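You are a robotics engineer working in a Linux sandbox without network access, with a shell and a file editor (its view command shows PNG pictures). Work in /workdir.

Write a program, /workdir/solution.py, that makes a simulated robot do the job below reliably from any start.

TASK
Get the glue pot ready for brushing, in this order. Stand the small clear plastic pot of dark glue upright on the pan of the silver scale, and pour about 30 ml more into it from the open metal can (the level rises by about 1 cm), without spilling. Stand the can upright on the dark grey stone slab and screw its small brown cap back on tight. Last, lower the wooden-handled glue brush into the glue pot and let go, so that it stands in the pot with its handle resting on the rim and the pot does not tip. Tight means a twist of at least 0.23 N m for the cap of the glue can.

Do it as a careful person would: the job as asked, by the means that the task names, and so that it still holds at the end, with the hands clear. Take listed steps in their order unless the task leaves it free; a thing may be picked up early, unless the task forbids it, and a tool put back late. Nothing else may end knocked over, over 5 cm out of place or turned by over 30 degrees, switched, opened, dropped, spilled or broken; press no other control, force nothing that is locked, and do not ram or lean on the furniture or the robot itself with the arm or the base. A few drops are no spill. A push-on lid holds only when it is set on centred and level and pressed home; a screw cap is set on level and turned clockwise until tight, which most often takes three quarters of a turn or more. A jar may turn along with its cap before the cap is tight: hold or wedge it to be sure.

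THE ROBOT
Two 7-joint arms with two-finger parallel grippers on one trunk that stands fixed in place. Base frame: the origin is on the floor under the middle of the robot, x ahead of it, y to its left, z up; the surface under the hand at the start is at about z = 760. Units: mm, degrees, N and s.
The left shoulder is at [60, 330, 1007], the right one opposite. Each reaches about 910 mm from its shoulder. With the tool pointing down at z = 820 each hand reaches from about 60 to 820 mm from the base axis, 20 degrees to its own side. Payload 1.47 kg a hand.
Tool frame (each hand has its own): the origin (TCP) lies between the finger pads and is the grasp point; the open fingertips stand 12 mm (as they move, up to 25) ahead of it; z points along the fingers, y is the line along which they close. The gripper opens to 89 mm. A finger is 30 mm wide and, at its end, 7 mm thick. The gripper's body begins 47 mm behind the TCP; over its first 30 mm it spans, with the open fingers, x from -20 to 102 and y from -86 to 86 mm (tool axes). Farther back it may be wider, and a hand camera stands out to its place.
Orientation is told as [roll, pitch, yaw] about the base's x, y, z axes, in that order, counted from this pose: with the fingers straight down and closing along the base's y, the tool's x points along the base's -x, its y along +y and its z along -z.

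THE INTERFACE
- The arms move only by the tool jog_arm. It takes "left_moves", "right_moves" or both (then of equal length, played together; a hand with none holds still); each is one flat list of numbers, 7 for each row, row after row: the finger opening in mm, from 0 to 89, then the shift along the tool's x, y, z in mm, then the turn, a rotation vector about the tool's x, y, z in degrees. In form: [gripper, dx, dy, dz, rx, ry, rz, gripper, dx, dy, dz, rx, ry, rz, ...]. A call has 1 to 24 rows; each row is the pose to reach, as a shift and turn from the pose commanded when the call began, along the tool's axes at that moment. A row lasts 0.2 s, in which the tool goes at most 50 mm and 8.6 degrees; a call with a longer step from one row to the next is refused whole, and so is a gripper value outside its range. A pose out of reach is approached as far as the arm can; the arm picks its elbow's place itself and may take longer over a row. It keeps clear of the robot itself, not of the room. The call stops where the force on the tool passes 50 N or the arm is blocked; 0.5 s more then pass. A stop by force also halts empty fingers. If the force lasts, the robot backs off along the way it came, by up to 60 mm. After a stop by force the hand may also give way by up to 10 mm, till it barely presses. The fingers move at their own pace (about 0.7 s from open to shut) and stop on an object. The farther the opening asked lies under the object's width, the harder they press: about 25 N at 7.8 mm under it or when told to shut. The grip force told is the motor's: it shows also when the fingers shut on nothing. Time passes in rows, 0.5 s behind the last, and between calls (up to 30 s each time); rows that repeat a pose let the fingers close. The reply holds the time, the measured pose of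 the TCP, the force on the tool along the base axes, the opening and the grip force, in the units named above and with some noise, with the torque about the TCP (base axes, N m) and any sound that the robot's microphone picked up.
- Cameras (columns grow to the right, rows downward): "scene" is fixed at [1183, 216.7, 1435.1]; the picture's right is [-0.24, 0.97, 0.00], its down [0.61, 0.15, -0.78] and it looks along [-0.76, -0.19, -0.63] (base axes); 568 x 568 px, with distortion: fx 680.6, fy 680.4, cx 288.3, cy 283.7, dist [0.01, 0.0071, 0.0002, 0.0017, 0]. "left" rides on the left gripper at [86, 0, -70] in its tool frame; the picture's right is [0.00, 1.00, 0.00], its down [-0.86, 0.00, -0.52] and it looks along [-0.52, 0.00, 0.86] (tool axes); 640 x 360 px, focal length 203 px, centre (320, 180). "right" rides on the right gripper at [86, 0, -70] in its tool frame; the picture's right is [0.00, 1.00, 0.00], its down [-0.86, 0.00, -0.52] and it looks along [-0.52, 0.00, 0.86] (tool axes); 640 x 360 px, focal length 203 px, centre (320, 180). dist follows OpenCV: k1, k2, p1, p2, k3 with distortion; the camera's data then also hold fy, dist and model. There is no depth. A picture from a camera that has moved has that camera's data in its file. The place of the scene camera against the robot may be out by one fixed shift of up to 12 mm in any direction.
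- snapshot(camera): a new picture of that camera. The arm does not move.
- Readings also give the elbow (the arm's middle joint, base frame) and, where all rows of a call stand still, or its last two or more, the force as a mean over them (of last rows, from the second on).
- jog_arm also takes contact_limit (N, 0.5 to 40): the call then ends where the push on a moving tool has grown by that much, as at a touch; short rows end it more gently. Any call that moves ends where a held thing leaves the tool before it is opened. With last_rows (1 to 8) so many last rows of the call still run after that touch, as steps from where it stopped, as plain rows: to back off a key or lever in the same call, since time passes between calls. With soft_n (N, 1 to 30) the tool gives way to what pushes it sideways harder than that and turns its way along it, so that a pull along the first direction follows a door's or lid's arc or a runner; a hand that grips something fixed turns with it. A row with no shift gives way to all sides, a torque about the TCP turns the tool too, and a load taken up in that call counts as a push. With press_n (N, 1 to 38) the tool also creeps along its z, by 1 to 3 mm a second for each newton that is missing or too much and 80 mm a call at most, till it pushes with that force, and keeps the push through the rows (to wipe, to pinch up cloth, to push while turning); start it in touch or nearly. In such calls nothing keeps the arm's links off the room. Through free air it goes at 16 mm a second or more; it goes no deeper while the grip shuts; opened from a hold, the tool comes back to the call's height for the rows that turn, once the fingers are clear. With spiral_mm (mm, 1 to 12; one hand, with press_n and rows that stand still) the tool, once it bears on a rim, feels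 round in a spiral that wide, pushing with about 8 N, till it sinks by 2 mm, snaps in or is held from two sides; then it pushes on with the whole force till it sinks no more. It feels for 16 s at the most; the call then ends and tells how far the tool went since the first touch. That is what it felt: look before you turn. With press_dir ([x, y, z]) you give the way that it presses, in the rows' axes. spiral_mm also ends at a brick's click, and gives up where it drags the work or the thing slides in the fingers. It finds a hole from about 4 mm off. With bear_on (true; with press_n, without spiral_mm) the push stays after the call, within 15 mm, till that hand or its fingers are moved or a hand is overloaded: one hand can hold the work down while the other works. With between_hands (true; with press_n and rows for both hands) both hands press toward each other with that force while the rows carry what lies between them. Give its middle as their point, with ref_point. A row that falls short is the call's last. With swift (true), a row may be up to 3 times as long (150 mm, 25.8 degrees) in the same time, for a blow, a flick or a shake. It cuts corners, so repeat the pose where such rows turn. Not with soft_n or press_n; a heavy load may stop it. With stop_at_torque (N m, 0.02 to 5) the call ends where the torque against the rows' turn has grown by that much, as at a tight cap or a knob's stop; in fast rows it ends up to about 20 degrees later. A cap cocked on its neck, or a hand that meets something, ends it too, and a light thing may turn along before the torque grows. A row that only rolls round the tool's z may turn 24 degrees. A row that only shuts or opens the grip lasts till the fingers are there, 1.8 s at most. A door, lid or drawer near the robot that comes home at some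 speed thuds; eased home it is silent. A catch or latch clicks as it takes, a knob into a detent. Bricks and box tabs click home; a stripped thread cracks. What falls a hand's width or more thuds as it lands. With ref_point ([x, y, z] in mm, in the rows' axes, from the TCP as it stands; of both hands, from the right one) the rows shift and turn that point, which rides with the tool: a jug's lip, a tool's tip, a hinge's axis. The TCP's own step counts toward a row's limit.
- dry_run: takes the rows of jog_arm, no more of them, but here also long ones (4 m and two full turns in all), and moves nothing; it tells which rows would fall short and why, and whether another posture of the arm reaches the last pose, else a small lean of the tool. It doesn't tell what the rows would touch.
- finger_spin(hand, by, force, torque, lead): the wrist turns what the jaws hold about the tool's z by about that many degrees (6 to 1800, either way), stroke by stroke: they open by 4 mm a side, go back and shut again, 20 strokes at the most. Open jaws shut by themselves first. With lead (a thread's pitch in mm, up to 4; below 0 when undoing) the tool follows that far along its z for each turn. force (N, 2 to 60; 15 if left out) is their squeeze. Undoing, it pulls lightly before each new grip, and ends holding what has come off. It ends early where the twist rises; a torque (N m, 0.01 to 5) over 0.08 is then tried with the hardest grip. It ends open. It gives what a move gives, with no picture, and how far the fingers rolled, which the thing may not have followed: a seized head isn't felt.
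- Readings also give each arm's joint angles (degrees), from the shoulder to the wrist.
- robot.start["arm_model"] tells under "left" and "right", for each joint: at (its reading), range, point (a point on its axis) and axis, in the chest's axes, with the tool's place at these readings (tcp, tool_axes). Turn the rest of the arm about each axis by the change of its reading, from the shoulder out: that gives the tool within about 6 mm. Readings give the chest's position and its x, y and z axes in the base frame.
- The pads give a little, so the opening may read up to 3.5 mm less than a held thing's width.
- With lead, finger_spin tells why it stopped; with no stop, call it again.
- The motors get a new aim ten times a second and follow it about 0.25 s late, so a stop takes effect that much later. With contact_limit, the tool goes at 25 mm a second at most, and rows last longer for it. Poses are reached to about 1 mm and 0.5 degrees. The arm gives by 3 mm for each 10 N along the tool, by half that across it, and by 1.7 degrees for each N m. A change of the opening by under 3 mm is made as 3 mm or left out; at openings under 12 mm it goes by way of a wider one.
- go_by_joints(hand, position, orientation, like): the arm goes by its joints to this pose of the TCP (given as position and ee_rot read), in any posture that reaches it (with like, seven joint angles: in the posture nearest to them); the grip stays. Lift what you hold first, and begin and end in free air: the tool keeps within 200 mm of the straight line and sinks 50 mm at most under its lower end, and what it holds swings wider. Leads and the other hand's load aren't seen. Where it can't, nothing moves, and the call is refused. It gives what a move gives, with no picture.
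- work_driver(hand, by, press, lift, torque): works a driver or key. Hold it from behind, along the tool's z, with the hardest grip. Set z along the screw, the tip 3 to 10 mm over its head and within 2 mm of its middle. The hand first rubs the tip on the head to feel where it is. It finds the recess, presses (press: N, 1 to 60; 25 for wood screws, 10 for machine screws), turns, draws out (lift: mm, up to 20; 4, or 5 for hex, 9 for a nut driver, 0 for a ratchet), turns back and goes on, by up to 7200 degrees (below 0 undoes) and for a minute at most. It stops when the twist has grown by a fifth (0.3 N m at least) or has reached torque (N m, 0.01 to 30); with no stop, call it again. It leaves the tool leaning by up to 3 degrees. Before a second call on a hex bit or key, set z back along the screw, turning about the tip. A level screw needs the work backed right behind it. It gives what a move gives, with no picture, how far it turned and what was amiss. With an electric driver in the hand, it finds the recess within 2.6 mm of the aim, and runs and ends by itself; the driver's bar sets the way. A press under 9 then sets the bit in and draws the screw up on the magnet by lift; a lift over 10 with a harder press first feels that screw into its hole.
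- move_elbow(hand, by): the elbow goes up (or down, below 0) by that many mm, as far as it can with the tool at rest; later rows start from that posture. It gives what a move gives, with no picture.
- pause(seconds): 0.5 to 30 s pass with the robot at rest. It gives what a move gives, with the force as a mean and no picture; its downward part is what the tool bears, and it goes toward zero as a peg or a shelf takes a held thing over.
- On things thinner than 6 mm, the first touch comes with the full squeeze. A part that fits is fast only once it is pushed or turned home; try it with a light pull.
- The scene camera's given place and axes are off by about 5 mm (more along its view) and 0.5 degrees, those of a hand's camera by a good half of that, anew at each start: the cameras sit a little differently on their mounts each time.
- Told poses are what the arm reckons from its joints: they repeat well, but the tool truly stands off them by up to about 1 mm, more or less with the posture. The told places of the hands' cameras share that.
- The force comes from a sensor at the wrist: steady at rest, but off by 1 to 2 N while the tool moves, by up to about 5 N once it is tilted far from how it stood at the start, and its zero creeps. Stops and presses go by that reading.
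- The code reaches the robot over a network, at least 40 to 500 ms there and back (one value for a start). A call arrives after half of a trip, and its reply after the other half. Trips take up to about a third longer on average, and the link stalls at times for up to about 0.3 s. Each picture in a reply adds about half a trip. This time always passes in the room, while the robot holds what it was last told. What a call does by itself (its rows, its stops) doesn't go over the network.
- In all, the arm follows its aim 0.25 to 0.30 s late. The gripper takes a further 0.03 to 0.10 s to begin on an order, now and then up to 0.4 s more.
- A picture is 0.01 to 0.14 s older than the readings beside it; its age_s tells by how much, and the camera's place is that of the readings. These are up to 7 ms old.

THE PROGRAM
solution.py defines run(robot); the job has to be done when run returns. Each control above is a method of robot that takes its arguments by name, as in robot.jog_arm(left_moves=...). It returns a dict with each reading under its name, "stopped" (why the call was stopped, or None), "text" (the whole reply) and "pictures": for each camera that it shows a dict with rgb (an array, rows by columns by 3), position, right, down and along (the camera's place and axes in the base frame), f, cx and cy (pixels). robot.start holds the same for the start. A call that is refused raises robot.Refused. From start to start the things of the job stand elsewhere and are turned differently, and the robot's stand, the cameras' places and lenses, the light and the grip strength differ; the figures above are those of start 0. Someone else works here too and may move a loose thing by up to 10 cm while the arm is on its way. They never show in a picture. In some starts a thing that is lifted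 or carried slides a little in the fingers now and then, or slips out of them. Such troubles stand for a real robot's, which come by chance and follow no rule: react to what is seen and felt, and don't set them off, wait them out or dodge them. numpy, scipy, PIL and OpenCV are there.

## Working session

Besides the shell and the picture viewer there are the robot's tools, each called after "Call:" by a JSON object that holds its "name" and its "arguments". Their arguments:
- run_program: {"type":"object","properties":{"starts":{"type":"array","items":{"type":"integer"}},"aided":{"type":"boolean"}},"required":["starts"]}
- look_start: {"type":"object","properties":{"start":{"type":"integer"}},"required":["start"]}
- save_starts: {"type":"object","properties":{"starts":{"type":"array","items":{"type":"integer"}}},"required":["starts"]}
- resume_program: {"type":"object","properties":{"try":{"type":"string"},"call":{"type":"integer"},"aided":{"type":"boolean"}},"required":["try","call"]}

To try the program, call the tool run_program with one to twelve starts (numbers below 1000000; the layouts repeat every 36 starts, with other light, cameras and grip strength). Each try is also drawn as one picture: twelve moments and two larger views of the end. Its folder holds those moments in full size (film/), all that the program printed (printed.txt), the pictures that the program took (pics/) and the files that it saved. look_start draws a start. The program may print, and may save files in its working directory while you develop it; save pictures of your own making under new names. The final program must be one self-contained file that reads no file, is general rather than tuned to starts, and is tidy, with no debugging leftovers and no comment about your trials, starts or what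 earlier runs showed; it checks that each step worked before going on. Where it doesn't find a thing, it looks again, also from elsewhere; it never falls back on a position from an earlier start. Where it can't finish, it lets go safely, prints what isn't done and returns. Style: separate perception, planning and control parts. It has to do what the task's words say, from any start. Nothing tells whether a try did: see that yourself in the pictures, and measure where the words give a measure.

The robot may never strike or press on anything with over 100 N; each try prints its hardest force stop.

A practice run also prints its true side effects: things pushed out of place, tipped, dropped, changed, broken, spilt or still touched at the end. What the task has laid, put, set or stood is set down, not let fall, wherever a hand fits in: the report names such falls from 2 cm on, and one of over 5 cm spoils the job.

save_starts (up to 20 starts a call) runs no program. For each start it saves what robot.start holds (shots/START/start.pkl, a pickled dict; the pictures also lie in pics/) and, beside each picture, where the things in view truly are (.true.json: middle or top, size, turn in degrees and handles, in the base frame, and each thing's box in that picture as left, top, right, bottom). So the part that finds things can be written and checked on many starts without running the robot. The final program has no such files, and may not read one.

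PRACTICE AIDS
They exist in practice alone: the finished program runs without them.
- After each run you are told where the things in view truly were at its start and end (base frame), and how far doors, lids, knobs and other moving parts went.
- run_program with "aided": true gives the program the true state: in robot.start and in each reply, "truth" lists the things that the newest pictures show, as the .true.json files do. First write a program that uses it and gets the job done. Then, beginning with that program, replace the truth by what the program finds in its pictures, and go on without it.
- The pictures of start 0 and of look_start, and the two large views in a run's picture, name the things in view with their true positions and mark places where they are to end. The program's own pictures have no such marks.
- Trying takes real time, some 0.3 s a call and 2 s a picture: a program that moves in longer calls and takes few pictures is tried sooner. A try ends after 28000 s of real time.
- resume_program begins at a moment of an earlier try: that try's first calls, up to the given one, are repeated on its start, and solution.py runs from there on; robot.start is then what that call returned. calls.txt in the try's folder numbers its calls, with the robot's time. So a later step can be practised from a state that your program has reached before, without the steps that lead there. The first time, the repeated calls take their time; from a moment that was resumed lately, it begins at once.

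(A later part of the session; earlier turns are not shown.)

```bash
cd /workdir; ls; ls runs | tail -12; wc -l src/*.py; grep -n "brush\|STEP\|stop" runs/021_start15/log.txt | tail -60
```

```text
dev
pics
runs
shots
solution.py
src
src_v015
src_v016
src_v017
src_v019
src_v020
start0
view
019_start8
019_start9
020_start12
020_start13
020_start16
020_start17
020_start18
020_start19
021_start15
021_start18
021_start19
021_start9
  119 src/p0_head.py
  395 src/p1_perception.py
  465 src/p2_planning.py
  604 src/p3_control.py
 1583 total
864:   v642 n1 L760 p625 brush at [ 595.9 -228.8  765.5] err [0.9 1.2 0.5] true tilt 90 yaw 90.0 az 1 score 0.47
866:   v644 n1 L760 p625 brush at [ 595.9 -228.7  765.5] err [0.9 1.3 0.5] true tilt 90 yaw 90.0 az 1 score 0.42
868:   v646 n1 L760 p625 brush at [ 594.5 -229.6  765.5] err [-0.5  0.4  0.5] true tilt 90 yaw 90.0 az 0 score 0.45
870:  648 t1016 jog r [ 618.3 -228.9  813.1] q[-39  50  62 101 -50  62  40] F[-0.5 -0.9  1.7] Tz 0.0,-0.02 gap 39.5/0.1 {'contact_limit': 5} stopped in row 3 (right hand): the force on the tool changed by as much as was asked; the commanded pose now l 
871:Setback: the fingers met something on their way round the brush.
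885:STEP stand_brush real 1947
886:   v658 n3 L760 p39009 brush at [ 600.6 -232.5  765.5] err [ 5.6 -2.5  0.5] true tilt 90 yaw 90.0 az -0 score 0.52
892:   v662 n1 L760 p625 brush at [ 596.5 -228.9  765.5] err [1.5 1.1 0.5] true tilt 90 yaw 90.0 az 1 score 0.45
894:   v664 n1 L760 p625 brush at [ 595.8 -228.9  765.5] err [0.8 1.1 0.5] true tilt 90 yaw 90.0 az 1 score 0.44
896:   v666 n1 L760 p625 brush at [ 595.1 -229.5  765.5] err [0.1 0.5 0.5] true tilt 90 yaw 90.0 az 1 score 0.43
898:  668 t1044 jog r [ 619.6 -229.5  812.3] q[-27  38  44 102 -32  53  31] F[-0.2  0.   0.5] Tz 0.01,-0.01 gap 39.1/0.2 {'contact_limit': 5} stopped in row 2 (right hand): the force on the tool changed by as much as was asked; the commanded pose now l 
899:Setback: the fingers met something on their way round the brush.
913:STEP stand_brush real 1992
914:   v678 n3 L760 p39010 brush at [ 601.8 -233.6  765.5] err [ 6.8 -3.6  0.5] true tilt 90 yaw 90.0 az -0 score 0.46
919:   v682 n5 L760 p39010 brush at [ 600.2 -233.3  765.5] err [ 5.2 -3.3  0.5] true tilt 90 yaw 90.0 az -0 score 0.54
929:   v688 n1 L760 p625 brush at [ 596.4 -228.8  765.5] err [1.4 1.2 0.5] true tilt 90 yaw 90.0 az 2 score 0.46
931:   v690 n1 L760 p625 brush at [ 596.2 -229.2  765.5] err [1.2 0.8 0.5] true tilt 90 yaw 90.0 az 1 score 0.44
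933:   v692 n1 L760 p625 brush at [ 594.8 -226.   765.5] err [-0.2  4.   0.5] true tilt 90 yaw 90.0 az 4 score 0.42
934:  693 t1084 jog r [ 618.9 -225.7  814.1] q[-30  41  49 102 -37  55  30] F[-0.1  0.   1.5] Tz 0.0,0.0 gap 40.1/0.0  stopped in row 1 (right hand): the force on the tool passed its limit at 50 N (the readings are from after the 
935:Setback: the right hand didn't get there: stopped in row 1 (right hand): the force on the tool passed its limit at 50 N (the readings are from after the stop); the commanded pose is now the measured one.
948:STEP stand_brush real 2055
949:   v702 n3 L760 p39004 brush at [ 600.5 -232.3  765.5] err [ 5.5 -2.3  0.5] true tilt 90 yaw 90.0 az -0 score 0.50
955:   v706 n1 L760 p625 brush at [ 596.2 -228.9  765.5] err [1.2 1.1 0.5] true tilt 90 yaw 90.0 az 1 score 0.45
957:   v708 n1 L760 p625 brush at [ 595.8 -229.1  765.5] err [0.8 0.9 0.5] true tilt 90 yaw 90.0 az 1 score 0.44
959:   v710 n1 L760 p625 brush at [ 594.3 -227.1  765.5] err [-0.7  2.9  0.5] true tilt 90 yaw 90.0 az 3 score 0.45
961:  712 t1114 jog r [ 618.9 -224.5  813.5] q[-39  50  63 100 -50  62  38] F[ 0.6 -0.8  1. ] Tz 0.0,-0.02 gap 40.1/0.1 {'contact_limit': 5} stopped in row 3 (right hand): the force on the tool changed by as much as was asked; the commanded pose now l 
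962:Setback: the fingers met something on their way round the brush.
976:STEP stand_brush real 2102
977:   v722 n3 L760 p39008 brush at [ 600.9 -233.   765.5] err [ 5.9 -3.   0.5] true tilt 90 yaw 90.0 az -1 score 0.47
982:   v726 n5 L760 p39008 brush at [ 599.4 -232.9  765.5] err [ 4.4 -2.9  0.5] true tilt 90 yaw 90.0 az -0 score 0.59
992:   v732 n1 L760 p625 brush at [ 595.5 -229.2  765.5] err [0.5 0.8 0.5] true tilt 90 yaw 90.0 az 1 score 0.43
994:   v734 n1 L760 p625 brush at [ 596.  -228.8  765.5] err [1.  1.2 0.5] true tilt 90 yaw 90.0 az 1 score 0.44
996:   v736 n1 L760 p625 brush at [ 595.1 -229.6  765.5] err [0.1 0.4 0.5] true tilt 90 yaw 90.0 az 0 score 0.43
998:  738 t1152 jog r [ 619.7 -229.   813.3] q[-29  39  46 102 -34  53  32] F[ 0.3 -0.9  1.1] Tz 0.0,-0.03 gap 39.5/0.1 {'contact_limit': 5} stopped in row 2 (right hand): the force on the tool changed by as much as was asked; the commanded pose now l 
999:Setback: the fingers met something on their way round the brush.
1013:STEP stand_brush real 2162
1014:   v748 n3 L760 p39011 brush at [ 601.9 -233.   765.5] err [ 6.9 -3.   0.5] true tilt 90 yaw 90.0 az -0 score 0.46
1019:   v752 n5 L760 p39011 brush at [ 600.1 -232.9  765.5] err [ 5.1 -2.9  0.5] true tilt 90 yaw 90.0 az -0 score 0.58
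1029:   v758 n1 L760 p625 brush at [ 595.9 -228.9  765.5] err [0.9 1.1 0.5] true tilt 90 yaw 90.0 az 2 score 0.44
1031:   v760 n1 L760 p625 brush at [ 595.6 -228.5  765.5] err [0.6 1.5 0.5] true tilt 90 yaw 90.0 az 2 score 0.47
1033:   v762 n1 L760 p625 brush at [ 594.9 -229.4  765.5] err [-0.1  0.6  0.5] true tilt 90 yaw 90.0 az 1 score 0.44
1035:  764 t1191 jog r [ 620.2 -229.7  812.9] q[-43  56  68 100 -57  66  43] F[-0.2 -0.8  1.4] Tz 0.0,-0.02 gap 40.1/0.1 {'contact_limit': 5} stopped in row 3 (right hand): the force on the tool changed by as much as was asked; the commanded pose now l 
1036:Setback: the fingers met something on their way round the brush.
1050:STEP stand_brush real 2227
1051:   v774 n3 L760 p39009 brush at [ 599.9 -232.1  765.5] err [ 4.9 -2.1  0.5] true tilt 90 yaw 90.0 az -0 score 0.49
1056:   v778 n5 L760 p39009 brush at [ 599.5 -232.2  765.5] err [ 4.5 -2.2  0.5] true tilt 90 yaw 90.0 az -0 score 0.63
1066:   v784 n1 L760 p625 brush at [ 595.8 -228.8  765.5] err [0.8 1.2 0.5] true tilt 90 yaw 90.0 az 2 score 0.47
1068:   v786 n1 L760 p625 brush at [ 596.  -229.1  765.5] err [1.  0.9 0.5] true tilt 90 yaw 90.0 az 1 score 0.44
1070:   v788 n1 L760 p625 brush at [ 594.6 -229.9  765.5] err [-0.4  0.1  0.5] true tilt 90 yaw 90.0 az 0 score 0.44
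1072:  790 t1230 jog r [ 619.  -229.8  812.1] q[-24  36  40 103 -29  51  29] F[-0.3 -0.3  0.5] Tz 0.0,0.0 gap 39.1/0.1 {'contact_limit': 5} stopped in row 2 (right hand): the force on the tool changed by as much as was asked; the commanded pose now l 
1073:Setback: the fingers met something on their way round the brush.
1087:STEP stand_brush real 2296
1088:   v800 n3 L760 p39009 brush at [ 600.3 -232.1  765.5] err [ 5.3 -2.1  0.5] true tilt 90 yaw 90.0 az -1 score 0.50
1093:   v804 n5 L760 p39009 brush at [ 599.5 -232.2  765.5] err [ 4.5 -2.2  0.5] true tilt 90 yaw 90.0 az -0 score 0.62
1103:   v810 n1 L760 p625 brush at [ 596.  -229.1  765.5] err [1.  0.9 0.5] true tilt 90 yaw 90.0 az 1 score 0.46
1105:   v812 n1 L760 p625 brush at [ 595.5 -229.3  765.5] err [0.5 0.7 0.5] true tilt 90 yaw 90.0 az 1 score 0.47
1107:   v814 n1 L760 p625 brush at [ 594.8 -229.5  765.5] err [-0.2  0.5  0.5] true tilt 90 yaw 90.0 az 0 score 0.47
1109:  816 t1271 jog r [ 619.6 -228.8  813.6] q[ 16  29  -6 104   4  47   7] F[ 0.3 -0.6  0.7] Tz 0.0,-0.01 gap 40.1/0.0 {'contact_limit': 5} stopped in row 2 (right hand): the force on the tool changed by as much as was asked; the commanded pose now l 
1110:Setback: the fingers met something on their way round the brush.
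1118:Not done: stand the brush in the pot
```

```bash
cd /workdir; cat src/p0_head.py; cat src/p3_control.py
```

```text
"""Gets the glue pot ready for brushing.

The pot goes on the scale and is topped up from the can, by the scale's display. The can goes on
the slab and is capped. The brush is stood in the pot. Units: mm, degrees, N, g and s.
"""
import contextlib
import itertools
import warnings
from collections import namedtuple
from dataclasses import dataclass
from functools import partial

import cv2
import numpy as np
from scipy.ndimage import map_coordinates
from scipy.spatial.transform import Rotation

# ======================================================================================
# Sizes and geometry
# ======================================================================================

TABLE = 760.0
POT_RADIUS, POT_HEIGHT = 34.0, 62.0
CAN_RADIUS, CAN_HEIGHT, NECK_RADIUS = 43.0, 166.0, 16.0
CAP_RADIUS, CAP_HEIGHT, CAP_SEAT = 18.5, 15.0, 154.0  # its seat is over the can's foot
BRUSH_LENGTH, BRUSH_RADIUS = 170.0, 5.5
BRUSH_TIP = np.array([-31.0, 0.0, BRUSH_RADIUS])  # from under the ferrule, x toward the handle
SLAB_HALF, SLAB_TOP = (100.0, 100.0), TABLE + 30
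SCALE_HALF, PAN_HALF, PAN_TOP = (110.0, 85.0), (70.0, 70.0), TABLE + 18
PAN_MIDDLE, DISPLAY_MIDDLE, TARE_BUTTON = (18, 0, 18), (-86, 0, 18.5), (-86, -55, 0)
GLUE_DENSITY = 1.2  # g/ml

UP = np.array([0.0, 0.0, 1.0])
FINGERS_DOWN = np.diag([-1.0, 1.0, -1.0])
CAMERA_IN_TOOL = np.array([86.0, 0.0, -70.0])

Pose = namedtuple("Pose", "place axes")
"""A place (..., 3) and a rotation matrix (..., 3, 3); leading dimensions list alternatives."""


def vector(*parts):
    return np.stack(np.broadcast_arrays(*parts), -1).astype(float)


def heading(azimuth):
    return vector(np.cos(np.radians(azimuth)), np.sin(np.radians(azimuth)), 0)


def azimuth_of(direction):
    return np.degrees(np.arctan2(direction[..., 1], direction[..., 0]))


def turn(axis, degrees):
    rotvec = np.asarray(axis, float) * np.radians(degrees)[..., None]
    return Rotation.from_rotvec(rotvec.reshape(-1, 3)).as_matrix().reshape(rotvec.shape + (3,))


def turn_between(axes, other):
    """The rotation vector, along the first axes, that turns them into the others."""
    return Rotation.from_matrix(inverse(axes) @ other).as_rotvec(degrees=True)


def inverse(axes):
    return np.swapaxes(axes, -1, -2)


def rotate(axes, direction):
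    return (axes @ np.asarray(direction, float)[..., None])[..., 0]


def point_of(pose, local):
    return pose.place + rotate(pose.axes, local)


def upright(place, azimuth):
    return Pose(place, turn(UP, azimuth))


def shifted(pose, by):
    return Pose(pose.place + by, pose.axes)


def tool_axes(azimuth, tilt, roll=0.0):
    """Fingers tilted from straight down toward an azimuth; at roll 0 the camera is on top."""
    return turn(UP, azimuth) @ turn([0, -1, 0], tilt) @ FINGERS_DOWN @ turn(UP, roll + 180.0)


def carrying(thing, in_tool):
    """The tool pose that brings a held thing, which sits at in_tool, to the pose thing."""
    axes = thing.axes @ inverse(in_tool.axes)
    return Pose(thing.place - rotate(axes, in_tool.place), axes)


def seen_from(tool, thing):
    return Pose(rotate(inverse(tool.axes), thing.place - tool.place),
                inverse(tool.axes) @ thing.axes)


def composed(tool, in_tool):
    return Pose(point_of(tool, in_tool.place), tool.axes @ in_tool.axes)


def at_height(place, height):
    return vector(place[..., 0], place[..., 1], height)


def spacing(a, b):
    """Level distance between two places."""
    return np.linalg.norm((a - b)[..., :2], axis=-1)


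def grid(*ranges):
    return np.stack(np.meshgrid(*ranges, indexing="ij"), -1).reshape(-1, len(ranges))


def ramp(value, zero, one):
    return np.clip((value - zero) / (one - zero), 0, 1)


# ======================================================================================
# Control
# ======================================================================================

DOSE, DOSE_TOLERANCE = 30.5, 2.5  # ml
TIGHT, TWIST_LIMIT = 0.28, 0.33  # N m
MOST_ROUNDS = 30
STEPS = ("stand the pot on the scale", "top up the pot", "stand the can on the slab",
         "screw the cap on tight", "stand the brush in the pot")

EMPTY = Pose(np.zeros(3), np.eye(3))
Load = namedtuple("Load", "thing hold")
Leg = namedtuple("Leg", "hand undo")
"""Something that a hand has done, and the call that takes it back."""


class Hand:
    """One arm with its gripper and camera. It notes its legs on a trail that both hands share."""

    def __init__(self, robot, side, readings, trail):
        self.robot, self.side, self.readings, self.trail = robot, side, readings, trail
        chest = Pose(np.array(readings["chest position"]), np.transpose(readings["chest axes"]))
        self.arm = Arm(readings["arm_model"][side], chest)
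        self.aim, self.opening, self.mount = self.pose, OPEN, CAMERA_IN_TOOL
        self.load, self.in_tool = None, EMPTY

    def read(self, name):
        return np.array(self.readings[f"{self.side}_{name}"], float)

    @property
    def pose(self):
        turned = Rotation.from_euler("xyz", self.read("ee_rot"), degrees=True).as_matrix()
        return Pose(self.read("position"), turned @ FINGERS_DOWN)

    @property
    def load_pose(self):
        return composed(self.pose, self.in_tool)

    def is_at(self, pose):
        return (np.linalg.norm(self.pose.place - pose.place) < 4
                and np.linalg.norm(turn_between(self.pose.axes, pose.axes)) < 3)

    def spans(self, hold):
        return abs(self.read("finger_gap") - hold.width) < 3.5

    def order(self, control, **arguments):
        """Makes a call and notes its readings; tells why it was stopped, if it was."""
        try:
            reply = getattr(self.robot, control)(**arguments)
        except self.robot.Refused as refusal:
            raise Setback(f"the robot refused a move: {refusal}") from refusal
        self.readings.update(reply)
        return reply["stopped"]

    def note(self, undo, *arguments):
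        self.trail.append(Leg(self, partial(undo, *arguments)))

    def look(self):
        picture = self.robot.snapshot(camera=self.side)["pictures"][self.side]
        return View(picture, self.pose, self.read("finger_gap"), self.mount)

    def calibrate_camera(self):
        self.mount = self.mount + camera_offset([self.look()])

    def borne(self):
        """The downward force on the hand at rest."""
        self.order("pause", seconds=1.0)
        return -self.read("mean force")[2]

    # ---- moving ----

    def go_by_joints(self, route):
        """Goes to the first pose of a route, in the posture planned for it."""
        pose = route.way["enter"]
        with warnings.catch_warnings():
            warnings.simplefilter("ignore")  # at gimbal lock any of the angles' solutions will do
            angles = Rotation.from_matrix(pose.axes @ FINGERS_DOWN).as_euler("xyz", degrees=True)
        stopped = self.order("go_by_joints", hand=self.side, position=pose.place.tolist(),
                             orientation=angles.tolist(), like=route.postures["enter"].tolist())
        self.aim = self.pose
        if stopped:
            raise Setback(f"the {self.side} arm was stopped: {stopped}")

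    def enter(self, route, opening):
        self.note(self.grip, OPEN)
        self.go_by_joints(route)
        self.grip(opening)

    def follow(self, poses, step=40.0, spin=7.0, **options):
        """Jogs through poses, of which a repeated one is a row's wait; tells what cut that short."""
        rows = []
        for begin, end in zip([self.aim, *poses], poses):
            shift, twist = end.place - begin.place, turn_between(begin.axes, end.axes)
            count = int(max(np.linalg.norm(shift) / step, np.linalg.norm(twist) / spin) - 1e-6) + 1
            rows += [Pose(begin.place + share * shift, begin.axes @ turn(twist, share))
                     for share in np.arange(1, count + 1) / count]
        while rows:
            batch, rows = rows[:24], rows[24:]
            moves = [[self.opening, *seen_from(self.aim, row).place, *turn_between(self.aim.axes, row.axes)]
                     for row in batch]
            stopped = self.order("jog_arm", **{f"{self.side}_moves": np.ravel(moves).tolist()}, **options)
            if stopped or not self.is_at(batch[-1]):
                self.aim = self.pose
                return stopped or "it fell short"
            self.aim = batch[-1]
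        return None

    def play(self, poses, **pace):
        """Like follow, where nothing should be met and the load should stay."""
        trouble = self.follow(poses, **pace)
        self.feel_load()
        if trouble:
            raise Setback(f"the {self.side} hand didn't get there: {trouble}")

    def note_pose(self):
        self.note(self.go_back, composed(self.aim, self.in_tool))

    def go_back(self, pose):
        self.play([carrying(pose, self.in_tool)], step=20 if self.load else 30, spin=4)

    def move(self, *poses, **pace):
        for pose in poses:
            self.note_pose()
            self.play([pose], **pace)

    def carry(self, *poses, **pace):
        """Brings the load to these poses."""
        self.move(*(carrying(pose, self.in_tool) for pose in poses), **pace)

    def convey(self, pose, force):
        """Brings the load to a pose slowly, so that it is felt if it slides and meets something."""
        self.note(self.creep, composed(self.aim, self.in_tool), force, partial(self.check_load, 90, 30))
        self.creep(pose, force, partial(self.check_load, 15, 10))

    def creep(self, pose, force, on_touch):
        for _ in range(4):
            touched = self.follow([carrying(pose, self.in_tool)], step=5, spin=4, contact_limit=force)
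            self.feel_load()
            if not touched:
                return
            on_touch()
        raise Setback(f"something is in the way of the {self.load.thing.name}")

    def settle(self, pose):
        """Goes to a pose in free air, and then makes up for what the reading shows is left."""
        self.follow([pose])
        self.aim = self.pose
        if np.linalg.norm(self.aim.place - pose.place) > 1.5:
            self.play([pose])

    def feel_to(self, pose, force):
        """Creeps toward a pose until something is touched; tells how much of the way is left."""
        self.note_pose()
        for _ in range(3):
            before = self.pose.place
            if not self.follow([pose], step=5, contact_limit=force):
                break
            if np.linalg.norm(self.pose.place - before) < 2:
                break
        return np.linalg.norm(self.pose.place - pose.place)

    def lower_onto(self, pose, force, depth=10.0):
        """Lowers the load until it bears; tells how high over the pose that is."""
        tool = carrying(pose, self.in_tool)
        if not self.follow([shifted(tool, -depth * UP)], step=4, contact_limit=force):
            raise Setback(f"nothing bears the {self.load.thing.name}")
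        return self.pose.place[2] - tool.place[2]

    # ---- holding ----

    def grip(self, opening):
        if opening != self.opening:
            self.opening = opening
            self.follow([self.aim])

    def shut_on(self, thing, hold, pose):
        if self.feel_to(pose, 5) > 3:
            raise Setback(f"the fingers met something on their way round the {thing.name}")
        self.note(self.grip, hold.opening)
        self.grip(0.0)
        if not self.spans(hold):
            raise Setback(f"the fingers have missed the {thing.name}")

    def grasp(self, thing, hold, pose, lift):
        self.shut_on(thing, hold, pose)
        self.load, self.in_tool = Load(thing, hold), hold.in_tool
        self.note(self.put_back)
        self.play([shifted(self.aim, lift * UP)], step=10)

    def feel_load(self):
        if self.load and not self.spans(self.load.hold):
            name = self.load.thing.name
            self.unload()
            raise Setback(f"the {name} has left the fingers")

    def check_load(self, most_slide, most_pivot):
        """Looks where the load sits in the fingers and makes up for it; a far move is a setback."""
        thing, hold = self.load
        sighting = find_held(self.look(), thing, hold.in_tool, hold.freedom)
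        if sighting.score < thing.least:
            raise Setback(f"the {thing.name} doesn't show in the fingers")
        made_up = carrying(composed(self.aim, self.in_tool), sighting.pose)
        self.in_tool = sighting.pose
        if made_up.place[2] > self.aim.place[2] + 8:
            self.play([made_up], step=10, spin=4)
        slide = seen_from(sighting.pose, EMPTY).place - seen_from(hold.in_tool, EMPTY).place
        pivot = turn_between(hold.in_tool.axes, sighting.pose.axes)
        if np.linalg.norm(slide) > most_slide or np.linalg.norm(pivot) > most_pivot:
            raise Setback(f"the {thing.name} has moved in the fingers")

    def unload(self):
        """The load is to stay where it is: the hand's way back now is to let go and draw out."""
        self.trail[:] = [leg for leg in self.trail if leg.hand is not self]
        self.note(self.leave, self.load.hold.opening)
        self.load, self.in_tool = None, EMPTY

    def put_back(self):
        drop = self.load_pose.place[2] - TABLE + 10
        self.follow([shifted(self.aim, -drop * UP)], step=4, contact_limit=4)
        self.unload()

    def leave(self, opening):
        self.grip(opening)
        if self.pose.place[2] < FREE_HEIGHT - 5:
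            for pose in leaving_way(self.arm, self.aim).values():
                self.go_back(pose)
        self.grip(OPEN)


class Job:
    """The steps of the job. Each begins with free hands; the look round after it shows if it held."""

    def __init__(self, robot):
        self.bench, self.trail = Bench(), []
        readings = dict(robot.start)
        self.hands = self.left, self.right = [Hand(robot, side, readings, self.trail) for side in LOOKOUTS]
        self.vantages = iter(())
        self.grams_shown, self.poured = None, 0.0
        self.cap_set_on = self.cap_tight = False
        self.brush_lean = None  # the azimuth toward which it was left leaning
        self.to_do = list(STEPS)

    # ---- keeping the arms apart ----

    def reach(self, hand, *later_postures):
        """What a hand has to plan with; the other arm is to go through the later postures."""
        other = self.right if hand is self.left else self.left
        postures = np.array([other.read("joint angles"), *later_postures])
        centres, radii = other.arm.balls(postures, other.read("finger_gap"))
        return Reach(hand.arm, hand.read("joint angles"), (np.vstack(centres), np.tile(radii, len(postures))))

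    def park(self, hand, pose):
        for tries_left in (2, 1, 0):
            try:
                if not hand.is_at(pose):
                    hand.go_by_joints(plan_rest(self.reach(hand), self.bench, pose))
                return
            except Setback:
                if not tries_left:
                    raise

    def back_out(self, legs_to_keep=0):
        """Takes back the legs of both hands, the last one first; a hand that is free goes to rest."""
< truncated lines 383-400 >
...out to lookout."""
        views = [hand.look() for hand in self.hands if not hand.is_at(LOOKOUTS[hand.side][0])]
        for lookouts in zip(*LOOKOUTS.values()):
            for hand, lookout in zip(self.hands, lookouts):
                self.park(hand, lookout)
            views = views + [hand.look() for hand in self.hands]
            yield views

    def sight(self, thing, search):
        """The thing's pose, by as many views as it takes to be sure of it, or None."""
        self.vantages, vantages = itertools.tee(self.vantages)
        for views in vantages:
            sighting = search(views)
            if sighting.score > 0.5:  # more than one view alone can give
                break
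        for hand in self.hands:
            self.park(hand, LOOKOUTS[hand.side][0])
        return sighting.pose if sighting.score >= thing.least else None

    def find(self, thing):
        pose = self.sight(thing, lambda views: self.bench.search(views, thing))
        if pose is None:
            raise Setback(f"the {thing.name} is nowhere to be seen")
        self.bench[thing] = pose

    def refind(self, thing, hand, known, tolerance):
        """A thing's pose by a close look, provided that it is still about where it was."""
        view = hand.look()
        sighting = find_near([view], thing, known.place, 48)
        if sighting.score < thing.least or spacing(sighting.pose.place, known.place) > tolerance:
            raise Setback(f"the {thing.name} is not where it was")
        return corrected(view, thing, known, sighting)

    def confirm(self, thing):
        """Raises a setback if a thing shows elsewhere than before."""
        known, views = self.bench[thing], [hand.look() for hand in self.hands]
        sighting = find_near(views, thing, known.place, 120)
        clearer = sighting.score >= max(thing.least, judged(views, thing, known).score + 0.2)
        if clearer and spacing(sighting.pose.place, known.place) > 18:
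            raise Setback(f"the {thing.name} has been moved")

    def next_step(self):
        """Looks the bench over; gives the first step that is still to do, or None."""
        bench, self.vantages = self.bench, self.looks_round()
        for thing in (SCALE, SLAB, POT):
            self.find(thing)
        if self.cap_set_on:
            capped = self.sight(CAPPED_CAN, lambda views: find_near(views, CAPPED_CAN, bench[CAN].place, 40))
            self.cap_set_on = capped is not None
            bench[CAN] = capped or bench[CAN]
        if not self.cap_set_on:
            self.find(CAN)
        brush_stands = self.brush_lean is not None and self.sight(
            HANDLE, lambda views: find_leaning(views, bench[POT], self.brush_lean)) is not None
        done = [bench.pot_on_pan, self.poured >= DOSE - DOSE_TOLERANCE, bench.can_on_slab,
                self.cap_set_on and self.cap_tight, brush_stands]
        self.to_do = [name for name, is_done in zip(STEPS, done) if not is_done]
        steps = [self.stand_pot, self.top_up, self.stand_can, self.cap_can, self.stand_brush]
        return next((step for step, is_done in zip(steps, done) if not is_done), None)

    # ---- taking and leaving things ----

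    def close_in(self, hand, thing, known, route, hold):
        """Follows a route, put right by ever closer looks, till just before its grasp; gives that."""
        hand.enter(route, hold.opening)
        way = {name: seen_from(known, pose) for name, pose in route.way.items()}
        for name, tolerance in (("far", 25), ("near", 20), ("poised", 10)):
            known = self.refind(thing, hand, known, tolerance)
            hand.move(composed(known, way[name]))
        return composed(known, way["take"])

    def set_down(self, hand, thing, pose, force):
        """Stands the load on its place, and leaves it there only if it bears at the right height."""
        hand.carry(shifted(pose, 14 * UP), step=15)
        hand.note_pose()
        if hand.lower_onto(pose, force) > 7:
            hand.check_load(60, 12)
            if hand.lower_onto(pose, force) > 7:
                raise Setback(f"the {thing.name} bears too high up")
        self.bench[thing] = upright(at_height(hand.load_pose.place, pose.place[2]), 0)
        hand.unload()

    # ---- the pot ----

    def stand_pot(self):
        hand, bench = self.left, self.bench
        route = plan_pot(self.reach(hand), bench)
        take = self.close_in(hand, POT, bench[POT], route, POT_HOLD)
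        gate, over, put = (composed(route.way[name], POT_HOLD.in_tool) for name in ("gate", "over", "put"))
        hand.grasp(HELD_POT, POT_HOLD, take, gate.place[2] - bench[POT].place[2])
        hand.convey(gate, 2)
        self.confirm(SCALE)
        hand.check_load(15, 1)
        hand.convey(over, 2)
        self.set_down(hand, POT, put, 3)

    # ---- the can ----

    def take_can(self):
        """Lifts the can; gives its weight, its route and the plan for pouring."""
        hand, bench = self.right, self.bench
        route, pour = plan_can(self.reach(hand), bench, can_spot(bench, self.left.arm, hand.arm))
        take = self.close_in(hand, CAN, bench[CAN], route, CAN_HOLD)
        unloaded = hand.borne()
        hand.grasp(HELD_CAN, CAN_HOLD, take, (route.way["lift"].place - route.way["take"].place)[2])
        hand.check_load(15, 10)
        return hand.borne() - unloaded, route, pour

    def read_scale(self):
        """The grams on the display, once two pictures in a row agree on them."""
        grams = None
        for _ in range(6):
            before, grams = grams, read_grams(display_ink(self.left.look(), self.bench[SCALE]))
            if grams is None:
                self.left.play([shifted(self.left.aim, [0, 4, 4])])
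            elif grams == before:
                return grams
        raise Setback("the scale can't be read")

    def weigh_pot(self):
        """Books and tells the millilitres that the pot has gained since it was last weighed."""
        before, self.grams_shown = self.grams_shown, self.read_scale()
        gained = 0 if before is None else max(self.grams_shown - before, 0) / GLUE_DENSITY
        self.poured += gained
        return gained

    def top_up(self):
        hand, bench = self.right, self.bench
        weight, route, pour = self.take_can()
        dosing, tipped = Dosing(weight), partial(pouring, bench[POT].place, pour.azimuth)
        self.confirm(POT)
        hand.convey(composed(route.way["beside"], CAN_HOLD.in_tool), 3)
        legs_to_pot = len(self.trail)
        reading = plan_reading(self.reach(self.left, *pour.postures), bench)
        self.left.enter(reading, NARROW)
        self.left.move(reading.way["look"])
        self.weigh_pot()
        hand.check_load(20, 10)
        hand.carry(*(tipped(tilt) for tilt in (0, 30, 45, 60)), step=15, spin=3)
        hand.check_load(30, 15)
        self.refind(POT, self.left, bench[POT], 12)
        self.dose(tipped, dosing)
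        self.back_out(legs_to_pot)
        self.put_can_on_slab()

    def dose(self, tipped, dosing):
        """Pours in short dips of the can, each ending tipped back, and weighs the pot after each."""
        hand = self.right
        hand.note_pose()
        self.weigh_pot()
        while self.poured < DOSE - DOSE_TOLERANCE:
            tilt, rows = dosing.next_pour(DOSE - self.poured)
            if tilt > 112:
                raise Setback("the can gives no more")
            dry, wet = (carrying(tipped(angle), hand.in_tool) for angle in (tilt - 8, tilt))
            hand.play([dry] + [wet] * (rows + 1) + [dry] * 2, step=15, spin=2.7)
            dosing.note(tilt, rows, self.weigh_pot())
            hand.check_load(35, 15)

    def stand_can(self):
        self.take_can()
        self.put_can_on_slab()

    def put_can_on_slab(self):
        hand, bench = self.right, self.bench
        height = hand.load_pose.place[2]
        hand.check_load(35, 12)
        self.confirm(SLAB)
        route = plan_setting(self.reach(hand), bench, can_spot(bench, self.left.arm, hand.arm), height, hand.in_tool)
        over, put = (composed(route.way[name], hand.in_tool) for name in ("over", "put"))
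        hand.convey(over, 3)
        hand.check_load(60, 12)
        self.set_down(hand, CAN, put, 4)

    # ---- the cap ----

    def cap_can(self):
        hand, bench = self.left, self.bench
        hold, self.cap_tight = cap_hold(hand.arm, bench[CAN].place), False
        if self.cap_set_on:
            self.brace_can(CAPPED_CAN)
            route = plan_retightening(self.reach(hand), bench, hold)
            hand.grasp(CAP, hold, self.close_in(hand, CAPPED_CAN, bench[CAN], route, hold), 0)
            self.centre_cap()
        else:
            self.find(CAP)
            self.find(BRUSH)
            lie, is_upright = self.inspect_cap()
            if not is_upright:
                self.tip_cap(lie)
                return
            route = plan_cap(self.reach(hand), bench, hold)
            hand.grasp(CAP, hold, self.close_in(hand, CAP, bench[CAP], route, hold), 20)
            hand.move(route.way["lift"], route.way["wait"], step=20)
            self.brace_can(CAN)
            way = plan_capping(self.reach(hand), bench, hold).way
            hand.move(way["rise"], way["hover"], step=25)
            self.seat_cap(composed(way["begin"], hold.in_tool).axes)
        cap, self.cap_set_on = hand.load_pose, True
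        hand.unload()
        self.tighten(cap)

    def inspect_cap(self):
        """Looks straight down on the cap; tells which outline it shows, and if it is upright."""
        hand, bench = self.left, self.bench
        route = plan_inspection(self.reach(hand), bench)
        hand.enter(route, OPEN)
        hand.move(route.way["far"])
        view = hand.look()
        self.back_out(1)
        sightings = {lie: find_near([view], lie, bench[CAP].place, 40) for lie in TIPPING_HOLDS}
        lie = max(sightings, key=lambda lie: sightings[lie].score)
        if sightings[lie].score < lie.least:
            raise Setback("the cap is not where it was")
        bench[CAP] = sightings[lie].pose
        return lie, lie is CAP and not shows_hollow(view, bench[CAP].place)

    def tip_cap(self, lie):
        """Gives a fallen cap a quarter turn, with the hand that has more room for it."""
        self.back_out()
        routes, hold = {}, TIPPING_HOLDS[lie]
        for hand in self.hands:
            with contextlib.suppress(Setback):
                routes[hand] = plan_tipping(self.reach(hand), self.bench, lie)
        if not routes:
            raise Setback("neither hand can get at the cap")
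        hand, route = max(routes.items(), key=lambda item: item[1].room)
        hand.grasp(CAP, hold, self.close_in(hand, lie, self.bench[CAP], route, hold), 10)
        hand.move(route.way["lift"], route.way["over"], shifted(route.way["put"], 12 * UP), step=20, spin=6)
        if hand.feel_to(route.way["put"], 3) > 7:
            raise Setback("the cap bears too high up")
        hand.unload()

    def brace_can(self, looks):
        hand, bench = self.right, self.bench
        route = plan_brace(self.reach(hand), bench)
        take = self.close_in(hand, looks, bench[CAN], route, CAN_BRACE)
        hand.shut_on(CAN, CAN_BRACE, take)
        bench[CAN] = shifted(bench[CAN], take.place - route.way["take"].place)

    def centre_cap(self):
        """Looks where the cap sits between the fingers, at the height at which it was taken."""
        hand = self.left
        hand.in_tool = seen_from(hand.pose, self.refind(CAP, hand, hand.load_pose, 9))

    def seat_cap(self, axes):
        """Lowers the cap onto the neck and feels round until it has sunk over it."""
        hand, bench = self.left, self.bench
        self.centre_cap()
        bench[CAN] = self.refind(CAN, hand, bench[CAN], 15)
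        seat = Pose(bench[CAN].place + CAP_SEAT * UP, axes)
        hand.carry(shifted(seat, 22 * UP), step=15)
        hand.note_pose()
        if hand.lower_onto(seat, 4, depth=6) > 6:
            hand.follow([hand.aim] * 3, press_n=8, spiral_mm=4, press_dir=(-UP @ hand.aim.axes).tolist())
            hand.aim = hand.pose
        if not hand.spans(CAP_HOLD) or hand.load_pose.place[2] > seat.place[2] + 6:
            raise Setback("the cap hasn't gone over the neck")

    def twist(self):
        """The torque that passes from hand to hand about the can's axis."""
        return (self.right.read("ft_torque")[2] - self.left.read("ft_torque")[2]) / 2

    def tighten(self, cap):
        """Turns the cap clockwise in strokes until it bears the twist."""
        hand = self.left
        in_tool, turned = seen_from(hand.pose, cap), 0.0

        def stroke(angles):
            return [carrying(Pose(cap.place - THREAD_PITCH * min(turned + angle, 300) / 360 * UP,
                                  turn(UP, -angle) @ cap.axes), in_tool) for angle in angles]

        slack = self.twist()
        for _ in range(20):
            hand.follow(stroke(np.linspace(5, STROKE, 10)), stop_at_torque=TWIST_LIMIT)
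            if self.twist() - slack >= TIGHT:
                self.cap_tight = True
                return
            turned -= azimuth_of(cap.axes.T @ composed(hand.pose, in_tool).axes[:, 0])
            hand.grip(CAP_HOLD.width + 12)
            hand.settle(*stroke([0]))
            slack = self.twist()
            hand.grip(0.0)
            if not hand.spans(CAP_HOLD):
                raise Setback("the fingers have lost the cap")
        raise Setback("the cap turns without getting tight")

    # ---- the brush ----

    def stand_brush(self):
        hand, bench = self.right, self.bench
        self.find(BRUSH)
        self.park(self.left, ASIDE)
        route = plan_brush(self.reach(hand), bench)
        hand.grasp(HELD_BRUSH, BRUSH_HOLD, self.close_in(hand, BRUSH, bench[BRUSH], route, BRUSH_HOLD), 25)
        hand.move(*(route.way[name] for name in ("lift", "pass", "nearby")), step=20, spin=5)
        hand.check_load(25, 25)
        self.confirm(POT)
        way = plan_dip(self.reach(hand), bench, hand.in_tool).way
        above, rim, put = (composed(way[name], hand.in_tool) for name in ("above", "rim", "put"))
        hand.carry(above, step=25, spin=5)
        hand.check_load(25, 25)
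        hand.carry(rim, step=15)
        if hand.feel_to(carrying(put, hand.in_tool), 3) > 18:
            raise Setback("the brush has met the pot too high up")
        self.brush_lean = azimuth_of(put.axes[:, 0])
        hand.unload()


def run(robot):
    job = Job(robot)
    for hand in job.hands:
        hand.calibrate_camera()
    for _ in range(MOST_ROUNDS):
        try:
            step = job.next_step()
            if step is None:
                print(f"Done: the pot has had {job.poured:.0f} ml of glue.")
                return
            step()
        except Setback as setback:
            print(f"Setback: {setback}.")
        job.clear_hands()
    print("Not done:", "; ".join(job.to_do))
```

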